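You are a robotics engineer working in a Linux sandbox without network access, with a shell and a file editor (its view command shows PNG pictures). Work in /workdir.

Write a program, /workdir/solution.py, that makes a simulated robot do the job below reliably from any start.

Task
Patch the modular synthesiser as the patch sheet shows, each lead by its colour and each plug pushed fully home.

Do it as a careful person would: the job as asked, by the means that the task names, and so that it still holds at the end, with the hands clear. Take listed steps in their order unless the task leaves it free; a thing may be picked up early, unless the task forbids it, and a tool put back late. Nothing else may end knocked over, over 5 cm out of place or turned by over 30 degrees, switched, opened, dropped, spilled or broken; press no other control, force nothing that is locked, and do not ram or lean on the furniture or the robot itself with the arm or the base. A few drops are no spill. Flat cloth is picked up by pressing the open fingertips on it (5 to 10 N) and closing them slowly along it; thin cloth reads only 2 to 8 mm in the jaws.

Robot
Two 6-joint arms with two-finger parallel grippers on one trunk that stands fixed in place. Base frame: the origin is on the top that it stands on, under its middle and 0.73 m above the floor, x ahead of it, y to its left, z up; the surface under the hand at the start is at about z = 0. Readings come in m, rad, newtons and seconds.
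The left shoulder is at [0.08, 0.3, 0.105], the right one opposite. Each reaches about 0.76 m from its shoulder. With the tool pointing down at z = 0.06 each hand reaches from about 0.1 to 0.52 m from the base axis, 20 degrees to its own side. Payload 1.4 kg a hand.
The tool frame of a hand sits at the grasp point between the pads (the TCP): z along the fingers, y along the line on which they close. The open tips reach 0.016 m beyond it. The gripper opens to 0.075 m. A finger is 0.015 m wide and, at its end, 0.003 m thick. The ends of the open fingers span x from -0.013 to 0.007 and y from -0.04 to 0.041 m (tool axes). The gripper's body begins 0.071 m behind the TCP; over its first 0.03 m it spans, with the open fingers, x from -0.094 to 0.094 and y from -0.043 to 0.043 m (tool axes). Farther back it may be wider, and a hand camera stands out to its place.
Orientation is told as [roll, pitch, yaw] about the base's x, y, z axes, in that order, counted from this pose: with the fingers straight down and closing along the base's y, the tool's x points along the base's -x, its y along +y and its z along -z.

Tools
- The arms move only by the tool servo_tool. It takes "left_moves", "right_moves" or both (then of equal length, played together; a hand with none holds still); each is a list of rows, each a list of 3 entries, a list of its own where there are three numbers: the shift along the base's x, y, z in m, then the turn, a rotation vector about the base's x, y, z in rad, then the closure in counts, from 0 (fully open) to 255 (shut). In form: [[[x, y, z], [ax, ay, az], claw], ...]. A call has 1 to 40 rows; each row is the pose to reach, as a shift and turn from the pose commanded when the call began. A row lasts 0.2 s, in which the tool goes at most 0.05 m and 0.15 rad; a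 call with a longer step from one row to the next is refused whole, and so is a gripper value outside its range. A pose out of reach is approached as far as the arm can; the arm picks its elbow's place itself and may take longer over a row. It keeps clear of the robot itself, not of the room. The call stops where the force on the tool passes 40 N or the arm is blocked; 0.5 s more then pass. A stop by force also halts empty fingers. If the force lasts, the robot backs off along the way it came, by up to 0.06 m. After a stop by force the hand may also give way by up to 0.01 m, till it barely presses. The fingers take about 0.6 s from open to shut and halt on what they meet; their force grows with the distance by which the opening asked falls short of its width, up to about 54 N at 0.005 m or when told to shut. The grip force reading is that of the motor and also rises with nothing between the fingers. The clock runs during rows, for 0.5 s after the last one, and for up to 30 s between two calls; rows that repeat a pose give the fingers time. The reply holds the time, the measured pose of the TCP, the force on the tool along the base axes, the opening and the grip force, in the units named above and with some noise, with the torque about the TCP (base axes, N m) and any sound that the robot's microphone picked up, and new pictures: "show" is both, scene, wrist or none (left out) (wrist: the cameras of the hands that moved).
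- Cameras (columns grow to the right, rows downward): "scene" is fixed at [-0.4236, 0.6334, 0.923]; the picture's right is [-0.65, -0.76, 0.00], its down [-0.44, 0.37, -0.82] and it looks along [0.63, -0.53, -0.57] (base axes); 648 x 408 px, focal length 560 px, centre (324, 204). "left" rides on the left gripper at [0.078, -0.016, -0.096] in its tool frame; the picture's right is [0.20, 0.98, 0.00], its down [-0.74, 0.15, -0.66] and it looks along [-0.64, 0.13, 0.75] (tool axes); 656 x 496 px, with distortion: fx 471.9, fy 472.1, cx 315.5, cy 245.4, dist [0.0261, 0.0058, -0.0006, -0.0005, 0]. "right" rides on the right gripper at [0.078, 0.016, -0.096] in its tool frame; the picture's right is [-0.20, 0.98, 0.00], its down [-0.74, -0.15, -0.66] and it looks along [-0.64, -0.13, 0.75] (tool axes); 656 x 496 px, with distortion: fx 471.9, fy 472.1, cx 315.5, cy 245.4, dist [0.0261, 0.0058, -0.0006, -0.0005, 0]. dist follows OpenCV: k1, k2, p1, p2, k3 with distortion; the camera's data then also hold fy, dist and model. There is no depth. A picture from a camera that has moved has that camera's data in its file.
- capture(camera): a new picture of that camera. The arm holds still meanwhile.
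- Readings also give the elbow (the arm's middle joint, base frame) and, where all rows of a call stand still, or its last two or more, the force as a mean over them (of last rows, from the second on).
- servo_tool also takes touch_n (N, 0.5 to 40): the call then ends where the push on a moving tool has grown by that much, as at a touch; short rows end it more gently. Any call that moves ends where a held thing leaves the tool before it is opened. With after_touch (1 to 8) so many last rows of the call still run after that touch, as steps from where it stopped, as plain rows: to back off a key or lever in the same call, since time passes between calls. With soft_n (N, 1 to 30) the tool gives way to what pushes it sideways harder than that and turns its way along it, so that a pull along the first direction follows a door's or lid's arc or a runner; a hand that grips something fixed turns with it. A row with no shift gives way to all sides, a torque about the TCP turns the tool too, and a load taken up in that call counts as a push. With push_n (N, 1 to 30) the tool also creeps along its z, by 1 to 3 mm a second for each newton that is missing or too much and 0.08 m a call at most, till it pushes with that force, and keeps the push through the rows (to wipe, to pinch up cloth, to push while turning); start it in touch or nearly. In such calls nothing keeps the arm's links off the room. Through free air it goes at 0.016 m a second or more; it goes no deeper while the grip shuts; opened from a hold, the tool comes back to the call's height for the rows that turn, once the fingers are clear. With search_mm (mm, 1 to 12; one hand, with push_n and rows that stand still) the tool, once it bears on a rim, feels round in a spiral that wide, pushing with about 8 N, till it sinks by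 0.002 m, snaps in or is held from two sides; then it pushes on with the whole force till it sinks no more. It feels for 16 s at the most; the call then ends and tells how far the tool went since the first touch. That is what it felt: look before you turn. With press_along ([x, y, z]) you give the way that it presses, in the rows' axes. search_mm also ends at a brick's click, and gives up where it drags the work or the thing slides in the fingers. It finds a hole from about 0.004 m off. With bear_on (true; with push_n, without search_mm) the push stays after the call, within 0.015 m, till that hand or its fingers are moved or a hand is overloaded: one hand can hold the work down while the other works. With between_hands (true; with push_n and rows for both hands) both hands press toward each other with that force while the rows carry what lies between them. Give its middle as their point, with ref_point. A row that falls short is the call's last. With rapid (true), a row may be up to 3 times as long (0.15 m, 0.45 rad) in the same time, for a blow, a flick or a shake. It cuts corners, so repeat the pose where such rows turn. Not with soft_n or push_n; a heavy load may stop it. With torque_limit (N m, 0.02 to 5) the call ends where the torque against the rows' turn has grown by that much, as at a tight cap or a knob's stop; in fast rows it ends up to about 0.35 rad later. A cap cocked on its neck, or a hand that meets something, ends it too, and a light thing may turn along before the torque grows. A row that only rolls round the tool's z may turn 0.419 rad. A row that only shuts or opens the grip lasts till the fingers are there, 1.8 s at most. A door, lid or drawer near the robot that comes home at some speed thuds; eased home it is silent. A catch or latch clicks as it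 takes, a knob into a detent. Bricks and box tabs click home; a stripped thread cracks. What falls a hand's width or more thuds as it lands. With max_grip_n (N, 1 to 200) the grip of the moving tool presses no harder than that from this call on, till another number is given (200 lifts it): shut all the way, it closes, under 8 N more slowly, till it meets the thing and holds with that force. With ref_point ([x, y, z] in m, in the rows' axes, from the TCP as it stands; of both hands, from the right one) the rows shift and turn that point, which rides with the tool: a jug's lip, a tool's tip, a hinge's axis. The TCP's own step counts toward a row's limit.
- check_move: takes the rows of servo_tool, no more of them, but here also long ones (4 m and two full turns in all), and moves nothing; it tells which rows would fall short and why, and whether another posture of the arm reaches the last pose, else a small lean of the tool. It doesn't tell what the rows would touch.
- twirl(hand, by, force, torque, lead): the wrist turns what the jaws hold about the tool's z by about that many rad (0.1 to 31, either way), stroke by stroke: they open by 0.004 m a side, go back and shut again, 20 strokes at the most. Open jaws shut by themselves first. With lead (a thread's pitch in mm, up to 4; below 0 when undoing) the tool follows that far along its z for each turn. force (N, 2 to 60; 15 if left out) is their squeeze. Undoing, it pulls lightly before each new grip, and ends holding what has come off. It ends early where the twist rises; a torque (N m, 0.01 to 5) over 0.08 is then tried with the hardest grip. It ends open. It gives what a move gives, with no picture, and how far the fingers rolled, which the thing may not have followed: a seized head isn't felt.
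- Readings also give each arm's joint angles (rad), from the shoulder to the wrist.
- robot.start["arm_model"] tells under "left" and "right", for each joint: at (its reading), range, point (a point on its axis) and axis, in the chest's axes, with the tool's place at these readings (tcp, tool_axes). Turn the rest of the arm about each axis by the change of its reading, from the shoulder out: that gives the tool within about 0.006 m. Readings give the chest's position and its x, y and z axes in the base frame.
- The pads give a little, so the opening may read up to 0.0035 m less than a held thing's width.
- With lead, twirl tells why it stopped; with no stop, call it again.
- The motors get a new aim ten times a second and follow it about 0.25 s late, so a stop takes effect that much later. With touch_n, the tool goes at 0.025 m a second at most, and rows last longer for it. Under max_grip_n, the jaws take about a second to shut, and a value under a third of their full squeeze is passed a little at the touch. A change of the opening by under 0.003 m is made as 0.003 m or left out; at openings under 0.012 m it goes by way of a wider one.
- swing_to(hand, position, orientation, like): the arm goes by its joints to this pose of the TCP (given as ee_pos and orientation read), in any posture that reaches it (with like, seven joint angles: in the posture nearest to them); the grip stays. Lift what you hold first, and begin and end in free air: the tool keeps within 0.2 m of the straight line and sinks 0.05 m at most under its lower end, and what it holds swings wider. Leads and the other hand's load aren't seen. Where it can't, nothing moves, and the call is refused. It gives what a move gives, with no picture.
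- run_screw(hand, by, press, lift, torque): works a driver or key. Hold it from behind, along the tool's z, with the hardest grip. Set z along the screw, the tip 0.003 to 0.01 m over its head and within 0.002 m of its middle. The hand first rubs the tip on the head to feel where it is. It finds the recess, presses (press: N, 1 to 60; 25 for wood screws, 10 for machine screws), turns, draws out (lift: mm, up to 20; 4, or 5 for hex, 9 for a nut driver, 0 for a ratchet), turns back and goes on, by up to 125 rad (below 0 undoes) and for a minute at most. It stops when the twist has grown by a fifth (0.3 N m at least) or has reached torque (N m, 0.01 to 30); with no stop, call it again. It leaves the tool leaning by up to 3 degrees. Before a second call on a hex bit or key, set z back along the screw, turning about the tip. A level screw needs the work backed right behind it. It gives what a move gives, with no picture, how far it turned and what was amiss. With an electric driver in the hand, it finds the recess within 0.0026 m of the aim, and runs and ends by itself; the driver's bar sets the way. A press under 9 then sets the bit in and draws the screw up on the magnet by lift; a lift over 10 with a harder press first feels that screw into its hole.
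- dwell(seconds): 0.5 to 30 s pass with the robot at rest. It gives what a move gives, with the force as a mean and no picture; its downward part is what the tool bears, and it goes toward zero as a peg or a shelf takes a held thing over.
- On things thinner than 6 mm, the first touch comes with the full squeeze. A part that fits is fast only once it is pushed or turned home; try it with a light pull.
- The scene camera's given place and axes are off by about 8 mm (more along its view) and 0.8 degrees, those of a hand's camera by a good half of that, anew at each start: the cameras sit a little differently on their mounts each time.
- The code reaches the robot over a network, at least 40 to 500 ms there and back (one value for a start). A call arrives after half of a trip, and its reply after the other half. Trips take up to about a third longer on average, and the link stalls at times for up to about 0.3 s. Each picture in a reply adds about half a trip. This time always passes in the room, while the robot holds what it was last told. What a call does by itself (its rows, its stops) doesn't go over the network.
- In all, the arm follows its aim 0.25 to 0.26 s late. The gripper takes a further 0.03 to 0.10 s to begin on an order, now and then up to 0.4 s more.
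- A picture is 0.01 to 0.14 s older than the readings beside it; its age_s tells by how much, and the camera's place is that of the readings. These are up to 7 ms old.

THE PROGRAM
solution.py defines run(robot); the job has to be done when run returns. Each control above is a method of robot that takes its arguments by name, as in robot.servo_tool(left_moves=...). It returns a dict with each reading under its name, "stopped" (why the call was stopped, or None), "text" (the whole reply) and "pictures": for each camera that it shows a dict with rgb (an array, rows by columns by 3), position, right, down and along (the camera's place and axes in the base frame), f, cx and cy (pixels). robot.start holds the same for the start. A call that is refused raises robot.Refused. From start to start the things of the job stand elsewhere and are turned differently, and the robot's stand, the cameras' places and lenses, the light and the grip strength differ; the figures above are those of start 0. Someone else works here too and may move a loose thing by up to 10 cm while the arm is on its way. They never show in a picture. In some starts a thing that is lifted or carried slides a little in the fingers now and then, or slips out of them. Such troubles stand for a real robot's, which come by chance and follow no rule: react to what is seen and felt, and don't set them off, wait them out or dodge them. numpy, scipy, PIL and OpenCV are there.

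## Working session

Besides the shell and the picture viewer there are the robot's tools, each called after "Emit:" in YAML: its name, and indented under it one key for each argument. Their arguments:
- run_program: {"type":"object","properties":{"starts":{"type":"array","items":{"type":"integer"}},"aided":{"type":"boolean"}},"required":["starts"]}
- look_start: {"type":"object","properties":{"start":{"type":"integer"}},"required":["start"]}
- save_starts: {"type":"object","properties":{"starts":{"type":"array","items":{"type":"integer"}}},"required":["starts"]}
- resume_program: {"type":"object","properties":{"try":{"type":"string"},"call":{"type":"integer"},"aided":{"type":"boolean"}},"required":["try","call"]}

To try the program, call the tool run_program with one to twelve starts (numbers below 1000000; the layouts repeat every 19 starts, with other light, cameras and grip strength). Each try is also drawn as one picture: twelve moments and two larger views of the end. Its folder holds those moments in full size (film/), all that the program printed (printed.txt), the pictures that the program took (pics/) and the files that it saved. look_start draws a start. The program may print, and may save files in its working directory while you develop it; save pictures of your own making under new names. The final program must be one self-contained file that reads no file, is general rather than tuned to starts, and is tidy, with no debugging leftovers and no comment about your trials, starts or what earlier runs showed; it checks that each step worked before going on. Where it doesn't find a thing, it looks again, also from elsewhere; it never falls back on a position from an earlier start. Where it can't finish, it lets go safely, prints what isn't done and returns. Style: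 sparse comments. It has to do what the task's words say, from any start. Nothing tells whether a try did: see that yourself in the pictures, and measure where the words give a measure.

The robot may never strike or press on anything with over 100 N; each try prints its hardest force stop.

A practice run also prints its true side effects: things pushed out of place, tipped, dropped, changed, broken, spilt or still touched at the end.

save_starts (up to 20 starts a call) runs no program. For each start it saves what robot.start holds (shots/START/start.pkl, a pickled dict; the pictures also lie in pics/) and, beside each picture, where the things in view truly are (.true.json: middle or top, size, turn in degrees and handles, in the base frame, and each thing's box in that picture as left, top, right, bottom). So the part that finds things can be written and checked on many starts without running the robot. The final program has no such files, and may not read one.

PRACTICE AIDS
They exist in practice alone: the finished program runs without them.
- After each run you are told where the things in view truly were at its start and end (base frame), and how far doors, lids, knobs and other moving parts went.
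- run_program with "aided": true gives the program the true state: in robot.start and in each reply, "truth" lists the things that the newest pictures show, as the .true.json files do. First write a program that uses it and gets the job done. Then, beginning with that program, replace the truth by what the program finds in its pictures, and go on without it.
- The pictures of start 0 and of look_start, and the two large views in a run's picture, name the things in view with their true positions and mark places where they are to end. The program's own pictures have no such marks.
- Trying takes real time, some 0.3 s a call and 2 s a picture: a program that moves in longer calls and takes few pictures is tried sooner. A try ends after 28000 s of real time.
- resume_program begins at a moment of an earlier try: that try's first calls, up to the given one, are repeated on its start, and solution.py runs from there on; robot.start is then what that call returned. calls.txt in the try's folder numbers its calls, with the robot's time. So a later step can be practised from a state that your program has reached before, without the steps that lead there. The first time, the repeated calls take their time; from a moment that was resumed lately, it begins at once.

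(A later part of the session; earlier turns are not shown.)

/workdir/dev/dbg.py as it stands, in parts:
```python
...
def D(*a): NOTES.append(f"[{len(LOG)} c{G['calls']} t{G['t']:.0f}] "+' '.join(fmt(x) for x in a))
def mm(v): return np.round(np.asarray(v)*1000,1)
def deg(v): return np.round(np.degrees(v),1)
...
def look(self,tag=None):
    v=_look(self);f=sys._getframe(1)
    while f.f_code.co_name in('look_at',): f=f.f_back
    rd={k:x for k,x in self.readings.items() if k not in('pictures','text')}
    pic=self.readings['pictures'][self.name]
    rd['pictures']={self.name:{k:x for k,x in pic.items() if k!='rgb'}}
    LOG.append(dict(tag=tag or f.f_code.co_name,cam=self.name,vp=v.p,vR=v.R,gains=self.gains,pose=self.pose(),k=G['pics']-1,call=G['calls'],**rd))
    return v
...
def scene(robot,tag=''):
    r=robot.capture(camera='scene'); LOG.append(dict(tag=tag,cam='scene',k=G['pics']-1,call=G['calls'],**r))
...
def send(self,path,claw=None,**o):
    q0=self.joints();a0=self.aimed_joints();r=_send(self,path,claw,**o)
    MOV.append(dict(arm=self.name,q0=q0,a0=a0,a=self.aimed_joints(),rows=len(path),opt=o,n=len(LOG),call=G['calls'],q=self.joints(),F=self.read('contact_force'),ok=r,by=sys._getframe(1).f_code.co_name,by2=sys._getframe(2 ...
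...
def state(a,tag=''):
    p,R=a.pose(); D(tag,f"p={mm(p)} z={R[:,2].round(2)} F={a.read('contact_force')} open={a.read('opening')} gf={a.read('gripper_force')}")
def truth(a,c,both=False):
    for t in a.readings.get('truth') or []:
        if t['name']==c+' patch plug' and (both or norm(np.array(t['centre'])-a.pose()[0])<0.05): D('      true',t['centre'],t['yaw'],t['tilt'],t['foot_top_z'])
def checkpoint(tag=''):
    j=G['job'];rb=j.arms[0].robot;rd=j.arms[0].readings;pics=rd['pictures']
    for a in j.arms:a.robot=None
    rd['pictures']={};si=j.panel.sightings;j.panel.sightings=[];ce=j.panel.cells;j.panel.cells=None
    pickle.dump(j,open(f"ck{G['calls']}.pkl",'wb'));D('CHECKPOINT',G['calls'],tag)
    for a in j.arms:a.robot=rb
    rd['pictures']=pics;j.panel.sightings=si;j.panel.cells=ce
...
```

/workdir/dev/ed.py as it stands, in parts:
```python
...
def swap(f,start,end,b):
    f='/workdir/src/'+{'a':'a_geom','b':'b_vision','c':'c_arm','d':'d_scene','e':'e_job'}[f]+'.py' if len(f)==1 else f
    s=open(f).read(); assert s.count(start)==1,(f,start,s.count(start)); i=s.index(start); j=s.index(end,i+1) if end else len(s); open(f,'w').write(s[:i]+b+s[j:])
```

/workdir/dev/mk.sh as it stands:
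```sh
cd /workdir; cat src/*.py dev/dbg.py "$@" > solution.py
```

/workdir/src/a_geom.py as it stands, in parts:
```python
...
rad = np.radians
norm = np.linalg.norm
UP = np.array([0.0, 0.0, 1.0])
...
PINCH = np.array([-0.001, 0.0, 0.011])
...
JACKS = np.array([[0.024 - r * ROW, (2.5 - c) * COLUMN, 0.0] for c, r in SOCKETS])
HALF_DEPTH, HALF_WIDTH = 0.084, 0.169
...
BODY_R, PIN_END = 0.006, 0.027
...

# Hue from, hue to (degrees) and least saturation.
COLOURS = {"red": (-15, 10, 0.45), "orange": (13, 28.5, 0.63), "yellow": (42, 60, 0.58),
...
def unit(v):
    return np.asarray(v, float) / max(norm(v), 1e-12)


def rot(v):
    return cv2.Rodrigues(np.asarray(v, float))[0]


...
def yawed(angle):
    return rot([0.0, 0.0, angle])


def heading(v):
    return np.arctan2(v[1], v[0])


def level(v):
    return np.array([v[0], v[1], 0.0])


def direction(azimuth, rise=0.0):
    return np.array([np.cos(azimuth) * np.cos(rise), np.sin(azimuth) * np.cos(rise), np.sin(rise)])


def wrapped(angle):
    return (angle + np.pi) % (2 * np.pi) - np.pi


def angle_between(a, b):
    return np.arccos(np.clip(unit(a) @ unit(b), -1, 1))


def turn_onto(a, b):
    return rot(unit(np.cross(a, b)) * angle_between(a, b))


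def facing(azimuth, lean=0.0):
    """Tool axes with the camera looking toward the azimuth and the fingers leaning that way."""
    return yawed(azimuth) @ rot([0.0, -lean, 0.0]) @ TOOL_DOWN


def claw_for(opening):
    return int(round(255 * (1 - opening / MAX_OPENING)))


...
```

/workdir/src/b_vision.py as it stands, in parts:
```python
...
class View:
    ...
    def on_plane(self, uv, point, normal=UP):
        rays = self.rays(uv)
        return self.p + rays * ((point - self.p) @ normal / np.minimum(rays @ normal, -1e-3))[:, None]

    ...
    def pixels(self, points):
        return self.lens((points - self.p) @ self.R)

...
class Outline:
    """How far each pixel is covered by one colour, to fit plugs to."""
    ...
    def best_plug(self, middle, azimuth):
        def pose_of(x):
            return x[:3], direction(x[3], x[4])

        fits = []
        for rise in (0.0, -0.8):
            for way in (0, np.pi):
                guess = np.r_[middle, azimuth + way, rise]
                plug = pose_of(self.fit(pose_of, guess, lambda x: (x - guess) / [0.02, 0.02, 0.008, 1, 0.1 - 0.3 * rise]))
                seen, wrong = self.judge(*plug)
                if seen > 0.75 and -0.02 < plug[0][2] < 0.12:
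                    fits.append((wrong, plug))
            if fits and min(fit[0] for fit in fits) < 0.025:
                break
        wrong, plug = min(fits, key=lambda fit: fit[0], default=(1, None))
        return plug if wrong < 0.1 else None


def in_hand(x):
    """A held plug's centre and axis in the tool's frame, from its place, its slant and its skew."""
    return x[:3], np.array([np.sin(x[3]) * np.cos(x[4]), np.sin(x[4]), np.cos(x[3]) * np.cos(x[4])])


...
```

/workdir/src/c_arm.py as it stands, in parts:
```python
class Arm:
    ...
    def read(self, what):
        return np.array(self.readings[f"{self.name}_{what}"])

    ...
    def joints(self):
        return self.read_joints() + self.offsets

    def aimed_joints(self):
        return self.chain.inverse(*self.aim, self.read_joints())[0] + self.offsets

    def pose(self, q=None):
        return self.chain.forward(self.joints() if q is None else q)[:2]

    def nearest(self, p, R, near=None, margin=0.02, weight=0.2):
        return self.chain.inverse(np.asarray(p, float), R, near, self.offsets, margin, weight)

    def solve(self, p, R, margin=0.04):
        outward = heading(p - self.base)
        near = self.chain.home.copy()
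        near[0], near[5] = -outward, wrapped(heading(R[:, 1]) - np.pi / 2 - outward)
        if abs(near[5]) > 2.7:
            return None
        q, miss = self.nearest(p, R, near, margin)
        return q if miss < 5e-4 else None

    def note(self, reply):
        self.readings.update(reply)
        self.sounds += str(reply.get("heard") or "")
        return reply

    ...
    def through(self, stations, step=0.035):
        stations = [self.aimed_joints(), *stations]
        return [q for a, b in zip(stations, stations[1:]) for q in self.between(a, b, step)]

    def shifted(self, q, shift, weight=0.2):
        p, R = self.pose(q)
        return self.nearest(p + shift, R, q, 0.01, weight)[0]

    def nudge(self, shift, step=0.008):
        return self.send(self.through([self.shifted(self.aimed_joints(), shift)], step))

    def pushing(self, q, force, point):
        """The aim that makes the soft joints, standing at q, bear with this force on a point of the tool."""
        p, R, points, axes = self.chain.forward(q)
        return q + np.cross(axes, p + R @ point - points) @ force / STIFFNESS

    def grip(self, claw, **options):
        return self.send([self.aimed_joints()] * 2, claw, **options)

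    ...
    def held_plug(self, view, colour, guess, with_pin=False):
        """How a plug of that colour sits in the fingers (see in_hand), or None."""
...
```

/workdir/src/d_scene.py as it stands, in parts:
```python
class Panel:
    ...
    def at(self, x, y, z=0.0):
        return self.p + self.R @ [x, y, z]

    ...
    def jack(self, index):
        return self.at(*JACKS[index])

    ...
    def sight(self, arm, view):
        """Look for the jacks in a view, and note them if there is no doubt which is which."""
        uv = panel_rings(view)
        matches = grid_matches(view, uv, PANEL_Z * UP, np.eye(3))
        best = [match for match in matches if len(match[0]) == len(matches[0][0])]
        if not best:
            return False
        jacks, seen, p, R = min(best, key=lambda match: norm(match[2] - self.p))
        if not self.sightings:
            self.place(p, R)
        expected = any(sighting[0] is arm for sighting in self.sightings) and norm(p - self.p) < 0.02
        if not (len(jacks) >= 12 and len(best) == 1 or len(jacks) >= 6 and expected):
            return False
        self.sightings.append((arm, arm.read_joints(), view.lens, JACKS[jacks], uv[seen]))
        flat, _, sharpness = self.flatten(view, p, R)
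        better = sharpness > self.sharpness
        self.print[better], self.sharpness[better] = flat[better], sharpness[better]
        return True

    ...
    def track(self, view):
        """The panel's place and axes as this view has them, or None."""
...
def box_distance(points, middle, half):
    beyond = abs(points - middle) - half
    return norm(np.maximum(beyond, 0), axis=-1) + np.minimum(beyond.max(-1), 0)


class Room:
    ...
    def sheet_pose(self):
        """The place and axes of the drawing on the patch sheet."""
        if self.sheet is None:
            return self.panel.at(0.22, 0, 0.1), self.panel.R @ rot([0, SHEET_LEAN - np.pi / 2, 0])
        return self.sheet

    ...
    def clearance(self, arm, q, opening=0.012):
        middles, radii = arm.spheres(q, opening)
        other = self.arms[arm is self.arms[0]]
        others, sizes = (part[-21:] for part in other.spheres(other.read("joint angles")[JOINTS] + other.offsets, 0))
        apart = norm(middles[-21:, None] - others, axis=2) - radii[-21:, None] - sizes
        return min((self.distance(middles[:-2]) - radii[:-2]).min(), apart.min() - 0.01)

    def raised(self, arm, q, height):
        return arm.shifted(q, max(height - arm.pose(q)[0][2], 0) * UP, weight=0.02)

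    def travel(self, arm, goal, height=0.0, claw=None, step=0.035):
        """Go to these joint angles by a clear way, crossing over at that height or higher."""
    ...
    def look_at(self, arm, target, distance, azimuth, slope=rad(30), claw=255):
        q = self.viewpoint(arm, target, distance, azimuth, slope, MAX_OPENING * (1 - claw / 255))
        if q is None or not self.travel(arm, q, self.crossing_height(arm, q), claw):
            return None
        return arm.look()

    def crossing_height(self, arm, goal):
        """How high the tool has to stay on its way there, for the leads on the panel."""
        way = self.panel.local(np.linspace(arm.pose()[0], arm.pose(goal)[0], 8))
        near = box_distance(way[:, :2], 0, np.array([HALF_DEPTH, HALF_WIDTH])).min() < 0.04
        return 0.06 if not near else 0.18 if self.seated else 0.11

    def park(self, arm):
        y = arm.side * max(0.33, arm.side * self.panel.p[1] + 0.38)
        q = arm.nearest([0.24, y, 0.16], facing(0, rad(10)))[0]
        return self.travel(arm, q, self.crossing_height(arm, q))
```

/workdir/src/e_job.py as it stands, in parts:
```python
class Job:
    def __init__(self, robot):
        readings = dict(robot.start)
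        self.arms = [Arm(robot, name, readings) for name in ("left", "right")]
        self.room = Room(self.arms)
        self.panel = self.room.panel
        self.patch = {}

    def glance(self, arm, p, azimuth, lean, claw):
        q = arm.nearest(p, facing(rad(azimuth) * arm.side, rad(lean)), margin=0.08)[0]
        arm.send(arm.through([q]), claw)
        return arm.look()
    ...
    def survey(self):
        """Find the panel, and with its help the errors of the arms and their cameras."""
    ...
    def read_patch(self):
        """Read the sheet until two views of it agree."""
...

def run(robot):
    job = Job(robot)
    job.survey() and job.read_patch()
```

```bash
cd /workdir; python3 - <<'E'
import sys;sys.path.insert(0,'dev');from ed import *
sub('b','return plug if wrong < 0.1 else None','return plug if wrong < 0.07 else None')
swap('e','def run(robot):',None,'''    def spot(self, view, colour):
        """The loose plugs of a colour in this view, and places where there may be more."""
        def loose(point):
            local = self.panel.local(point)
            p, R = self.room.sheet_pose()
            on_sheet = box_distance((point - p) @ R, 0, np.array([0.2, 0.2, 0])) < 0.012 and point[2] > 0.015
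            return not on_sheet and all(norm(local - JACKS[jack] - 0.015 * UP) > 0.022 for jack in self.room.seated)

        plugs, hints = Outline(view, colour).plugs()
        return [plug for plug in plugs if loose(plug[0])], [hint for hint in hints if loose(hint)]

    def find_leads(self):
        """Which arm has which lead on its side, nearest first."""
        leads = {}
        for arm in self.arms:
            for x in (0.4, 0.56):
                view = self.room.look_at(arm, np.array([x, self.panel.p[1] + 0.31 * arm.side, 0]), 0.28, 0)
                for colour in self.patch if view else ():
                    for centre, _ in self.spot(view, colour)[0]:
                        self.seen(colour, centre)
                        leads[colour] = arm
            self.room.park(arm)
        return leads

    def seen(self, colour, centre):
        self.last_seen[colour] = centre
        p, R = self.room.sheet_pose()
        self.room.wall = max(self.room.wall, (centre - p) @ unit(level(R[:, 0])) + 0.03)

    def landing(self, arm, aside):
        p = level(self.panel.at(-0.03, aside * arm.side))
        p[0] = max(p[0], 0.23)
        return p

    def find_plugs(self, arm, colour):
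        places = [(self.last_seen[colour], 0.25)] if colour in self.last_seen else []
        places += [(level(self.panel.at(x, y * arm.side)), 0.3) for x, y in
                   ((0.03, 0.3), (0.18, 0.3), (-0.1, 0.25), (0, 0.1), (0.32, 0.32), (-0.14, 0.05), (0.1, 0.42), (0, -0.1))]
        closer = 0
        while places:
            target, distance = places.pop(0)
            view = self.room.look_at(arm, target, distance, heading(target - arm.base) + self.random.uniform(-0.5, 0.5))
            plugs, hints = self.spot(view, colour) if view else ([], [])
            D('find',colour,mm(target),view is not None,[(mm(c),deg(heading(a)),deg(np.arcsin(a[2]))) for c,a in plugs],mm(hints)) #DBG
            if plugs:
                return plugs
            if hints and closer < 4:
                places.insert(0, (hints[closer % len(hints)], 0.2))
                closer += 1
        return []

    def grasp(self, arm, plug):
        """The best way to take a lying plug: its cost, the plug's slant in the fingers, and the tool's axes."""
        centre, axis = plug
        options = [(base + (roll / 20) ** 2 + (skew / 20) ** 2 + 6 * (abs(roll) > 20 or abs(skew) > 25 or not 0 < slant <= 90), slant, roll, skew)
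                   for slant, base in SLANTS.items() for roll in range(-50, 51, 10) for skew in (-33, -24, -12, 0, 12, 24, 33)]
        for cost, *angles in sorted(options):
            slant, roll, skew = rad(angles)
            R = holding(yawed(skew) @ axis, slant, roll)
            if R[2, 2] > -0.5 or R[2, 0] > 0.6:
                continue
            p = centre - R @ PINCH
            q = arm.solve(p + (0.004 + 0.018 * abs(R[2, 1])) * UP, R, 0.07)
            if q is not None and self.room.clearance(arm, q, 0.03) > -0.002 and arm.nearest(p - 0.004 * UP, R, q, 0.05)[1] < 1e-3:
                return cost, slant, R
        return None

    def pick(self, arm, colour, plug):
        """Take up a plug with a light grip. Gives its slant in the fingers as planned, or None."""
        for _ in range(4):
            self.seen(colour, plug[0])
            grasp = self.grasp(arm, plug)
            if grasp is None:
                return None
            R = grasp[2]
            back = unit(UP - R[:, 2])
            q = arm.nearest(plug[0] - R @ PINCH + 0.05 * back, R, arm.seed(plug[0], R))[0]
            if not self.room.travel(arm, q, self.room.crossing_height(arm, q), claw_for(0.03)):
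                return None
            before, plugs = plug, self.spot(arm.look(), colour)[0]
            plug = min(plugs, key=lambda other: norm(other[0] - before[0]), default=None)
            D('hover',colour,'cost',grasp[0],deg(grasp[1]),R[2].round(2),plug and (mm(plug[0]),mm(plug[0]-before[0]),deg(heading(plug[1])),deg(np.arcsin(plug[1][2]))));truth(arm,colour,1) #DBG
            if plug is None:
                return None
            if norm(plug[0] - before[0]) < 0.015 and angle_between(plug[1], before[1]) < 0.15:
                break
        else:
            return None
        R = yawed(wrapped(heading(plug[1]) - heading(before[1]))) @ R
        arm.bring(PINCH, plug[0] + 0.016 * back, R)
        arm.settle(PINCH, plug[0] + 0.016 * back, back)
        arm.nudge(-back * ((arm.place_of(PINCH) - plug[0]) @ back) - 0.005 * UP, 0.005)
        arm.grip(255, max_grip_n=3 if grasp[0] < 6 else 15)
        arm.grip(255)
        state(arm,'gripped');D('   pinch-plug',mm(arm.place_of(PINCH)-plug[0]));truth(arm,colour) #DBG
        if 0.002 < arm.read("opening") < 0.0138:
            arm.nudge(0.06 * back, 0.015)
            if arm.read("opening") > 0.002:
                return grasp[1]
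        arm.grip(claw_for(0.03))
        arm.nudge(0.05 * back, 0.015)
        return None

    def haul(self, arm):
        """Lift a lead so that its other plug comes down beside the synthesiser."""
        over = self.landing(arm, 0.3)
        q = self.room.raised(arm, arm.aimed_joints(), 0.12)
        high = arm.nearest(over + 0.34 * UP, rot([0, -rad(40), 0]) @ facing(rad(60) * arm.side), margin=0.1, weight=0.02)[0]
        arm.send(arm.through([q, high], 0.025) + [high] * 3)

    def lay_down(self, arm, colour, slant):
        """Put the held plug beside the synthesiser, turned so that it is easy to take."""
        for aside, turn in ((0.25, 100), (0.25, 80), (0.28, 90), (0.28, 60), (0.3, 0), (0.3, 180)):
            spot = self.landing(arm, aside) + 0.01 * UP
            R = holding(direction(heading(spot - arm.base) + rad(turn) * arm.side), np.sign(slant) * np.clip(abs(slant), rad(60), rad(110)))
            q = arm.solve(spot - R @ PINCH + 0.004 * UP, R)
            if q is not None and self.room.clearance(arm, q) > 0:
                above = arm.shifted(q, 0.04 * UP)
                if self.room.travel(arm, above, self.room.crossing_height(arm, above)):
                    arm.nudge(-0.042 * UP)
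                break
        D('laid',aside,turn) #DBG
        self.last_seen[colour] = level(arm.place_of(PINCH))
        self.let_go(arm)

    def let_go(self, arm):
        arm.grip(claw_for(0.022))
        arm.send(arm.through([arm.shifted(arm.aimed_joints(), height * UP, weight) for height, weight in ((0.04, 0.2), (0.1, 0.02))], 0.015))

    def locate(self, view):
        """The panel's place and axes as this view has them."""
        return self.panel.track(view)

    def wipe(self, arm, colour, hold, slant):
        """Swing the lightly held plug toward the fingers' line by stroking its pin against the synthesiser's cheek."""
        first, last = np.clip(hold[3] - rad(52), 0, rad(12)), (slant - rad(28)) / 1.2

        def poses(p, R, x, oblique):
            azimuth = heading(R[:, 0]) + arm.side * (np.pi / 2 - oblique)
            tilts, leans = np.linspace(max(hold[3] - first, rad(35)), rad(25), 5), np.linspace(first, last - 0.4 * (oblique - rad(10)), 5)
            arc = [(0.029 * np.sin(tilt) * np.cos(oblique) - 0.003, 0.029 * np.cos(tilt) - 0.029, lean) for tilt, lean in zip(tilts, leans)]
            stations = [(0.0, 0.07, 0.0), (0.045, 0.03, first), (0.045, *arc[0][1:]), *arc, (-0.003, *arc[-1][1:])]
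            return [(p + R @ [x, arm.side * (HALF_WIDTH + out), z] - facing(azimuth, lean) @ PINCH, facing(azimuth, lean)) for out, z, lean in stations]

        def possible(way):
            qs = [arm.solve(*pose, 0.06) for pose in poses(self.panel.p, self.panel.R, *way)[2::6]]
            return all(q is not None for q in qs) and self.room.clearance(arm, qs[0]) > 0

        way = next(filter(possible, [(x, rad(oblique)) for oblique in (5, 12, 20, 28, 36, 45) for x in (0.0, 0.045, -0.045)]), None)
        D('wipe',way,deg(hold[3]),deg(slant)) #DBG
        if way is None:
            return None
        p, R = poses(self.panel.p, self.panel.R, *way)[0]
        q = arm.nearest(p, R, arm.seed(p, R))[0]
        found = self.room.travel(arm, q, 0.12, step=0.025) and self.locate(arm.look())
        D('   found',found and mm(found[0]-self.panel.p)) #DBG
        if not found:
            return None
        path = [arm.nearest(*pose, q)[0] for pose in poses(*found, *way)]
        arm.send(arm.through(path[1:3], 0.015))
        arm.send(arm.through(path[3:], 0.005))
        state(arm,'wiped');arm.look();truth(arm,colour) #DBG
        arm.nudge(0.05 * arm.side * self.panel.R[:, 1] + 0.01 * UP, 0.012)
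        hold = np.r_[hold[:3], slant, 0]
        return arm.held_plug(arm.look(), colour, hold, with_pin=True)

    def approaches(self, arm, jack, hold, wish):
        """Tool axes that set the held plug upright into the jack, best first."""
        centre, axis = in_hand(hold)
        found = []
        for azimuth in rad(np.arange(-120, 121, 10)):
            R = facing(azimuth, hold[3])
            R = turn_onto(R @ axis, -UP) @ R
            p = self.panel.jack(jack) + 0.013 * UP - R @ centre
            q = arm.solve(p, R, 0.1)
            if q is None or arm.nearest(p + 0.03 * UP, R, q, 0.08)[1] > 1e-3:
                continue
            room = self.room.clearance(arm, q, 0.022)
            sight = self.room.distance(np.linspace(p + R @ arm.eye, self.panel.jack(jack), 20)[:-5]).min()
            if room > -0.004:
                found.append(((azimuth - wish) ** 2 + 300 * max(0.005 - room, 0) + 100 * max(0.008 - sight, 0), R))
        return [R for _, R in sorted(found, key=lambda option: option[0])]

    def insert(self, arm, colour, jack, hold, wish):
        """Lower the plug into the jack by sight and press it home."""
        options = self.approaches(arm, jack, hold, wish)
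        if not options:
            return False
        R = options[0]
        centre, axis = in_hand(hold)
        tip = centre + PIN_END * axis
        p = self.panel.jack(jack) + 0.025 * UP - R @ tip
        q = arm.nearest(p, R, arm.seed(p, R))[0]
        D('insert',colour,jack,'az',deg(heading(-R[:,0])),mm(hold[:3]),deg(hold[3:]),'tip',mm(tip)) #DBG
        if not self.room.travel(arm, q, self.room.crossing_height(arm, q), step=0.025):
            return False
        arm.sounds, down = "", False
        for _ in range(30):
            view = arm.look()
            found = self.locate(view)
            if not found or arm.read("opening") < 0.008:
                D('   lost',found is None) #DBG
                return False
            origin, axes = found
            off = (arm.place_of(tip) - origin) @ axes - JACKS[jack]
            D('   off',mm(off),down,'tilt',deg(angle_between(arm.pose()[1]@axis,-axes[:,2])),'shift',mm(origin+axes@JACKS[jack]-self.panel.jack(jack)),arm.read('contact_force'));truth(arm,colour) #DBG
            if down and off[2] < -0.006:
                break
            if down:
                p, R = arm.pose()
                tip = (view.on_plane(view.pixels(p + R @ tip), origin, axes[:, 2])[0] - p) @ R
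                D('   tip',mm(tip),mm((arm.place_of(tip) - origin) @ axes - JACKS[jack])) #DBG
                arm.send(arm.through([arm.shifted(arm.joints(), 0.006 * UP)], 0.008))
                down = False
            elif off[2] > 0.012:
                p, R = arm.pose()
                upright = turn_onto(R @ axis, -axes[:, 2])
                aim, aimed = arm.pose(arm.aimed_joints())
                arm.bring(tip, aim + aimed @ tip - axes @ (off - 0.008 * UP), upright @ aimed, 0.006)
            elif norm(off[:2]) > 0.0009:
                arm.nudge(-axes @ ((off - 0.005 * UP) * [0.7, 0.7, 0.5]), 0.003)
            else:
                arm.nudge(-(off[2] + 0.011) * axes[:, 2], 0.003)
                down = True
        else:
            return False
        for force in (14, 20, 26, 32):
            if "snap" in arm.sounds:
                break
            arm.send(arm.through([arm.pushing(arm.joints(), -force * axes[:, 2], tip)], 0.006))
            state(arm,f'press {force}');v=arm.look();f=self.locate(v);D('   off',f and mm((arm.place_of(tip) - f[0]) @ f[1] - JACKS[jack]));truth(arm,colour) #DBG
        arm.send(arm.through([arm.shifted(arm.joints(), 0.004 * UP)], 0.015))
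        return "snap" in arm.sounds

    def plug_in(self, arm, colour):
        """One go at the lead's next plug."""
        jacks = sorted((jack for jack in self.patch[colour] if jack not in self.room.seated), key=lambda jack: -arm.side * JACKS[jack, 1])
        plugs = self.find_plugs(arm, colour)
        grasps = [(grasp[0] - plug[0][0], plug) for plug in plugs for grasp in [self.grasp(arm, plug)] if grasp]
        slant = self.pick(arm, colour, min(grasps, key=lambda grasp: grasp[0])[1]) if grasps else None
        if slant is None:
            return
        hold = arm.held_plug(arm.look(), colour, np.r_[PINCH, slant, 0], with_pin=True) if 0 < slant <= np.pi / 2 else None
        D('hold',hold is not None and (mm(hold[:3]),deg(hold[3:])));truth(arm,colour) #DBG
        if len(jacks) == 2:
            self.haul(arm)
            scene(arm.robot,'hauled');truth(arm,colour,1) #DBG
        self.last_seen[colour] = self.landing(arm, 0.27)
        wish = rad(45) * arm.side
        slants = (slant for slant in rad([26, 32, 38, 44]) if self.approaches(arm, jacks[0], np.r_[WIPED, slant - rad(3), 0], wish))
        if hold is not None:
            hold = self.wipe(arm, colour, hold, next(slants, rad(30)))
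            D('hold',hold is not None and (mm(hold[:3]),deg(hold[3:])));truth(arm,colour) #DBG
        if hold is not None:
            arm.grip(255, max_grip_n=200)
            hold = arm.held_plug(arm.look(), colour, hold, with_pin=True)
        if hold is not None and self.insert(arm, colour, jacks[0], hold, wish):
            self.room.seated[jacks[0]] = colour
            self.let_go(arm)
            scene(arm.robot,'seated');truth(arm,colour,1) #DBG
        elif arm.read("opening") > 0.002:
            self.lay_down(arm, colour, slant)

    def work(self):
        for colour in sorted(self.leads, key=lambda colour: self.order[colour]):
            arm = self.leads[colour]
            for _ in range(5):
                if all(jack in self.room.seated for jack in self.patch[colour]):
                    break
                checkpoint(colour) #DBG
                self.plug_in(arm, colour)
            self.room.park(arm)
        print(self.room.seated) #DBG


def run(robot):
    job = Job(robot)
    if job.survey() and job.read_patch():
        job.leads = job.find_leads()
        job.order = {colour: centre[0] for colour, centre in job.last_seen.items()}
        job.work()
''')
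sub('e','''        return False


    def spot''','''        return False

    def spot''')
sub('e','''        self.patch = {}

''','''        self.patch = {}
        self.last_seen = {}
        self.random = np.random.default_rng(0)

''')
sub('a','''def claw_for(''','''def holding(axis, slant, roll=0.0):
    """Tool axes that hold a plug with this axis from above, its pin slanting toward the camera by that much."""
    down = rot(axis * roll) @ unit(axis * axis[2] - UP) * np.sign(slant)
    x, z = axis * np.sin(slant) - down * np.cos(slant), axis * np.cos(slant) + down * np.sin(slant)
    return np.c_[x, np.cross(z, x), z]


def claw_for(''')
sub('a','''# Hue from''','''# Slants (degrees) at which a plug may be taken, with their costs, and where its middle lies once it is swung in.
SLANTS = {30: 0.0, 45: 0.0, 62: 0.0, 70: 0.3, 80: 1.0, 90: 2.0, 105: 1.0, 120: 1.0, -60: 1.0, -75: 0.5, -90: 0.5, -105: 0.5, -120: 1.0}
WIPED = np.array([-0.005, 0.0, 0.015])

# Hue from''')
swap('c','    def solve(self','    def note(','''    def seed(self, p, R):
        outward = heading(p - self.base)
        q = self.chain.home.copy()
        q[0], q[5] = -outward, wrapped(heading(R[:, 1]) - np.pi / 2 - outward)
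        return q

    def solve(self, p, R, margin=0.04):
        near = self.seed(p, R)
        if abs(near[5]) > 2.7:
            return None
        q, miss = self.nearest(p, R, near, margin)
        return q if miss < 5e-4 else None

''')
sub('c','''    def nearest(self''','''    def place_of(self, point):
        p, R = self.pose()
        return p + R @ point

    def nearest(self''')
sub('c','''    def pushing(self''','''    def bring(self, point, target, R, step=0.012):
        return self.send(self.through([self.nearest(target - R @ point, R, self.aimed_joints(), 0.01, 0.05)[0]], step))

    def settle(self, point, target, along):
        """Work against the joints' friction until a point of the tool lies on the line through the target."""
        for _ in range(3):
            error = target - self.place_of(point)
            error -= along * (error @ along)
            if norm(error) < 0.0015:
                break
            self.nudge(0.8 * error)

    def pushing(self''')
sub('d','''        return 0.06 if not near else''','''        return 0.0 if norm(way[0] - way[-1]) < 0.03 else 0.06 if not near else''')
E
sh dev/mk.sh
```

```text
(no output)
```

Emit:
run_program:
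  starts: [9]
  aided: true

```text
start 9: the program ran to its end; ended at 1021 s after 488 calls; force stops 2, the hardest at 53 N; side effects: none; picture: runs/018_start9/film.png
truly, at the start (base frame, m): red patch lead middle [0.552, 0.393, 0.003]; red patch plug middle [0.518, 0.302, 0.006], turned 159.0 degrees; red patch plug middle [0.557, 0.287, 0.006], turned 159.0 degrees; yellow patch lead middle [0.597, -0.347, 0.003]; yellow patch plug middle [0.603, -0.245, 0.006], turned 165.0 degrees; yellow patch plug middle [0.644, -0.256, 0.006], turned 165.0 degrees; blue patch lead middle [0.524, -0.392, 0.003]; blue patch plug middle [0.502, -0.292, 0.006], turned -179.0 degrees; blue patch plug middle [0.544, -0.292, 0.006], turned -179.0 degrees; green patch lead middle [0.424, 0.384, 0.003]; green patch plug middle [0.429, 0.282, 0.006], turned -166.0 degrees; green patch plug middle [0.469, 0.292, 0.006], turned -166.0 degrees; orange patch lead middle [0.418, -0.353, 0.003]; orange patch plug middle [0.426, -0.251, 0.006], turned 164.0 degrees; orange patch plug middle [0.466, -0.262, 0.006], turned 164.0 degrees; purple patch lead middle [0.6, 0.46, 0.003]
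truly, at the end (base frame, m): red patch lead middle [0.374, 0.261, 0.008]; red patch plug middle [0.238, 0.29, 0.009], turned -91.0 degrees; red patch plug middle [0.475, 0.359, 0.006], turned 161.0 degrees; yellow patch lead middle [0.616, -0.342, 0.003]; yellow patch plug middle [0.636, -0.241, 0.006], turned 156.0 degrees; blue patch lead middle [0.32, -0.141, 0.055]; blue patch plug middle [0.294, -0.231, 0.01], turned -14.0 degrees; blue patch plug middle [0.272, -0.212, 0.014], turned -10.0 degrees; green patch lead middle [0.454, 0.512, 0.0]; green patch plug middle [0.427, 0.419, 0.007], turned 178.0 degrees; green patch plug middle [0.392, 0.447, 0.006], turned 109.0 degrees; orange patch lead middle [0.362, -0.243, 0.006]; orange patch plug middle [0.449, -0.282, 0.009], turned 48.0 degrees; orange patch plug middle [0.436, -0.312, 0.006], turned 64.0 degrees; purple patch lead middle [0.308, 0.254, 0.021]; purple patch plug middle [0.322, 0.266, 0.006], turned 32.0 degrees
{}
```

```bash
cd /workdir; wc runs/018*/notes.txt; sed 's/np.float64//g;s/array//g' runs/018*/notes.txt | tail -n +16 | head -120 | tr -s ' ' | cut -c1-200
```

```text
  612  7546 44360 runs/018_start9/notes.txt
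[20 c45 t76] CHECKPOINT 45 orange
[21 c47 t79] find orange [ 452.8 -269.4 -0.5] True [(([ 410.4, -258.4, 7.5]), (71.2), (-8.5)), (([ 452.3, -269.1, 1. ]), (70.8), (-8.1))] []
[22 c49 t84] hover orange cost 0.61 45 [ 0.58 0.17 -0.79] (([ 410.9, -257.9, 1.6]), ([ 0.5, 0.5, -5.9]), (73.4), (-1.3))
[22 c49 t84] true [0.426, -0.251, 0.006] 164 90 [0.0, 0.012]
[22 c49 t84] true [0.466, -0.262, 0.006] 164 90 [0.0, 0.012]
[22 c54 t99] gripped p=[ 411.1 -266.3 15.7] z=[ 0.18 0.58 -0.79] F=[-0.8 -2.8 6.8] open=0.0122 gf=4.2
[22 c54 t99] pinch-plug [ 2.3 -2.9 4.8]
[22 c54 t99] true [0.433, -0.249, 0.007] 171 93 [-0.002, 0.015]
[23 c56 t101] hold (([ 1. , 0.6, 21.3]), ([52.9, 5. ]))
[23 c56 t101] true [0.421, -0.261, 0.048] 172 93 [0.04, 0.056]
[24 c58 t106] true [0.299, -0.265, 0.324] -162 61 [0.306, 0.343]
[24 c58 t106] true [0.324, -0.338, 0.05] 30 5 [0.024, 0.076]
[24 c58 t106] wipe (0.0, (0.08726646259971647)) 52.9 26
[25 c60 t110] found [-2. -1.4 -4.8]
[25 c62 t116] wiped p=[ 301.3 -149.8 53. ] z=[ 0. -0.04 -1. ] F=[ 0.6 -3.2 0. ] open=0.0118 gf=2.6
[26 c63 t116] true [0.316, -0.151, 0.031] 156 25 [0.005, 0.057]
[27 c65 t118] hold (([-4.4, -0.7, 25.5]), ([36.6, -1.1]))
[27 c65 t118] true [0.323, -0.187, 0.042] 158 34 [0.016, 0.067]
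[28 c67 t120] insert orange 13 az -50.9 [-4.8 -0.8 26.3] [36.1 -1.2] tip [11.1 -1.4 48.1]
[29 c69 t124] off [-0.7 4.6 26.6] False tilt 0.4 shift [-0.8 -2.3 -3.4] [1.6 0.4 0. ]
[29 c69 t124] true [0.338, -0.095, 0.104] -175 1 [0.079, 0.129]
[30 c71 t126] off [-1.9 0.8 8.1] False tilt 0.2 shift [ 0.1 -3.4 -3.3] [1.8 3. 0.9]
[30 c71 t126] true [0.337, -0.098, 0.085] -175 1 [0.06, 0.11]
[31 c73 t127] off [-0.3 2.2 7.8] False tilt 0.2 shift [ 0.3 -3.6 -3.5] [0.3 2.1 0.2]
[31 c73 t127] true [0.338, -0.097, 0.085] -174 1 [0.06, 0.11]
[32 c75 t129] off [ 0.3 -0.4 4.6] False tilt 0.1 shift [ 0.3 -3.6 -3.3] [0.9 2. 0.8]
[32 c75 t129] true [0.339, -0.099, 0.082] -175 1 [0.057, 0.107]
[33 c77 t131] off [ 0.4 -0.7 -4.4] True tilt 0.3 shift [ 0.2 -3.2 -3.9] [0.9 2.5 4.6]
[33 c77 t131] true [0.339, -0.1, 0.073] -174 1 [0.048, 0.098]
[33 c77 t131] tip [15.1 -0.4 39.8] [-3.8 6.2 0. ]
[34 c79 t133] off [-4.2 5.8 3. ] False tilt 0.2 shift [-0.7 -4. -3.3] [-0.8 -1.1 -0.6]
[34 c79 t133] true [0.339, -0.1, 0.076] -174 1 [0.051, 0.101]
[35 c81 t135] off [-3.9 5.1 3.1] False tilt 0.1 shift [ 0.4 -3.9 -3.3] [-1.5 1.3 0.6]
[35 c81 t135] true [0.339, -0.101, 0.076] -174 0 [0.051, 0.101]
[36 c83 t137] off [-1.4 1.5 3.8] False tilt 0.4 shift [ 0.5 -4. -3. ] [0.3 2.5 0.3]
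[36 c83 t137] true [0.341, -0.103, 0.076] -175 6 [0.051, 0.102]
[37 c85 t138] off [-0.3 -0.2 3.9] False tilt 0.6 shift [ 0.2 -3.8 -3.3] [-0.8 -0.4 -0.7]
[37 c85 t138] true [0.342, -0.105, 0.077] -176 9 [0.051, 0.102]
[38 c87 t141] off [ 4.9 -6.6 2.4] True tilt 1.5 shift [ 0. -3. -4.1] [1.3 2.7 4.9]
[38 c87 t141] true [0.346, -0.109, 0.075] -176 21 [0.049, 0.102]
[38 c87 t141] tip [12.8 -1. 44.6] [ 7.3 -10.6 0. ]
[39 c89 t143] off [ 5.8 -12.2 1.5] False tilt 1.6 shift [-0.5 -3.6 -3.3] [-0.2 -1.2 -3.8]
[39 c89 t143] true [0.344, -0.11, 0.077] -176 21 [0.051, 0.103]
[40 c91 t145] off [ 4.7 -5. 7.5] False tilt 1.7 shift [-1.4 -2.5 -3.7] [-1.8 -5.3 -1.5]
[40 c91 t145] true [0.343, -0.103, 0.083] -176 21 [0.057, 0.109]
[41 c93 t147] off [ 1.4 -0.9 6.8] False tilt 1.8 shift [-1.3 -2.2 -3.8] [-1. -3.6 -1.7]
[41 c93 t147] true [0.339, -0.099, 0.082] -176 21 [0.056, 0.109]
[42 c95 t148] off [0.7 0.1 5.9] False tilt 1.8 shift [-0.8 -2.4 -3.3] [ 0.2 -2.4 -1.4]
[42 c95 t148] true [0.338, -0.098, 0.081] -176 21 [0.055, 0.108]
[42 c96 t151] said stopped in row 6 (right hand): the held thing left the tool; the commanded pose is now the measured one []
[43 c97 t151] lost False
[43 c97 t151] CHECKPOINT 97 orange
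[44 c99 t155] find orange [ 279.6 -245. 0. ] True [] []
[45 c101 t157] find orange [ 340.8 -272.5 0. ] True [] [[ 362.1 -284.2 6. ]
 [ 411.7 -295.3 6. ]]
[46 c103 t159] find orange [ 362.1 -284.2 6. ] True [] [[ 386.1 -288.6 34.6]]
[47 c105 t162] find orange [ 386.1 -288.6 34.6] True [] [[ 357.8 -301.8 94. ]
 [ 368.2 -158.5 40.4]]
[48 c107 t165] find orange [ 357.8 -301.8 94. ] True [(([517.9, -68.3, 100. ]), (47.7), (-29.4))] [[ 314.8 -170.7 53.5]
 [ 333.2 -316.2 118. ]]
[48 c107 t165] CHECKPOINT 107 orange
[49 c109 t171] find orange [ 279.6 -245. 0. ] True [] [[ 333.1 -290.4 69.2]
 [ 411.2 -57.5 74.2]]
[50 c111 t174] find orange [ 333.1 -290.4 69.2] True [] [[ 303.4 -134.2 6. ]
 [ 317.9 -118.7 6. ]
 [ 336.7 -299.3 105. ]]
[51 c113 t178] find orange [ 317.9 -118.7 6. ] True [(([527.3, -57.7, 102. ]), (-150.0), (5.1))] [[ 227.1 -126. 6. ]
 [ 238.8 -124.6 6. ]
 [ 278.4 -161.2 47.5]
 [ 272.9 -109. 6. ]
 [ 306.6 -109.9 6. ]
 [ 316.1 -107.9 6. ]
 [ 378.8 -126.6 6. ]
 [ 522.5 55.1 6. ]]
[51 c113 t178] CHECKPOINT 113 orange
[52 c115 t189] find orange [ 279.6 -245. 0. ] True [] [[ 323.4 -299.5 80.1]]
[53 c117 t191] find orange [ 323.4 -299.5 80.1] True [] [[ 269.3 -210.7 118.7]
 [ 322.4 -120.6 6. ]
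 [ 330.4 -306.1 115.9]
 [ 522.5 -64.6 96.3]]
[54 c119 t195] find orange [ 322.4 -120.6 6. ] True [(([375.7, -37.3, 104.2]), (17.0), (-27.0))] [[ 328.4 -244.6 80.6]]
[55 c121 t199] hover orange cost 7 -60 [-0.05 -0. -1. ] None
[55 c121 t199] true [0.423, -0.307, 0.006] 64 90 [-0.002, 0.014]
[55 c121 t199] CHECKPOINT 121 orange
[56 c123 t202] find orange [375.7 -37.3 104.2] True [(([ 459.6, -102. , 90.4]), (21.0), (-39.0))] [[415.2 -50.5 36.6]]
[57 c125 t209] hover orange cost 11.97 -60 [ 0.21 -0.39 -0.9 ] None
[57 c125 t209] true [0.423, -0.307, 0.006] 64 90 [-0.002, 0.014]
[57 c126 t213] CHECKPOINT 126 green
[58 c128 t216] find green [454.4 294.4 8.7] True [(([418.1, 283.4, 6.7]), (-74.8), (-3.3)), (([458.4, 293.4, 6.7]), (-75.0), (-2.4))] []
[59 c130 t221] hover green cost 0 62 [ 0.43 0. -0.9 ] (([457.3, 295.2, 5.6]), ([-1.1, 1.8, -1.1]), (-75.6), (7.6))
[59 c130 t221] true [0.429, 0.282, 0.006] -166 90 [0.0, 0.012]
[59 c130 t221] true [0.469, 0.292, 0.006] -166 90 [0.0, 0.012]
[60 c132 t223] hover green cost 0 62 [ 0.58 -0. -0.81] (([456.7, 294.9, 3.9]), ([-0.6, -0.3, -1.7]), (-76.9), (-10.4))
[60 c132 t223] true [0.429, 0.282, 0.006] -166 90 [0.0, 0.012]
[60 c132 t223] true [0.469, 0.292, 0.006] -166 90 [0.0, 0.012]
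[61 c134 t225] hover green cost 0 45 [ 0.57 0. -0.82] (([456. , 293.5, 4.1]), ([-0.7, -1.4, 0.2]), (-77.3), (-10.5))
[61 c134 t225] true [0.429, 0.282, 0.006] -166 90 [0.0, 0.012]
[61 c134 t225] true [0.469, 0.292, 0.006] -166 90 [0.0, 0.012]
[61 c139 t234] gripped p=[453. 301. 16.6] z=[ 0.14 -0.58 -0.8 ] F=[-3. 0.9 5.1] open=0.011 gf=17.0
[61 c139 t234] pinch-plug [-1.6 2. 3. ]
[61 c139 t234] true [0.429, 0.282, 0.006] -166 90 [0.0, 0.012]
[61 c139 t234] true [0.467, 0.291, 0.006] -166 90 [0.0, 0.012]
[62 c141 t236] hold (([ 0. , 0.3, 15.2]), ([50.3, 0.6]))
[62 c141 t236] true [0.463, 0.301, 0.044] -167 90 [0.037, 0.05]
[63 c143 t241] true [0.244, 0.409, 0.089] 72 9 [0.063, 0.115]
[63 c143 t241] true [0.286, 0.331, 0.333] 142 45 [0.31, 0.357]
[63 c143 t241] wipe (0.0, (0.08726646259971647)) 50.3 26
[64 c145 t245] found None
[64 c145 t245] hold False
[64 c145 t245] true [0.302, 0.195, 0.119] 176 55 [0.099, 0.139]
[64 c147 t251] laid 0.3 180
[64 c149 t254] CHECKPOINT 149 green
[65 c151 t256] find green [252.9 325.5 0. ] True [] [[223.3 321. 6. ]
 [234.2 330.1 13.4]
 [251.5 321.3 16.5]]
[66 c153 t260] find green [223.3 321. 6. ] True [(([228.7, 325.6, 6.5]), (-138.4), (-2.7))] [[223.8 321.4 6. ]
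 [250.5 322.3 6. ]]
[67 c155 t263] hover green cost 0 62 [ 0.43 0. -0.9 ] None
[67 c155 t263] true [0.238, 0.324, 0.006] 131 90 [-0.001, 0.013]
[67 c155 t263] true [0.261, 0.322, 0.012] 88 94 [0.003, 0.022]
```

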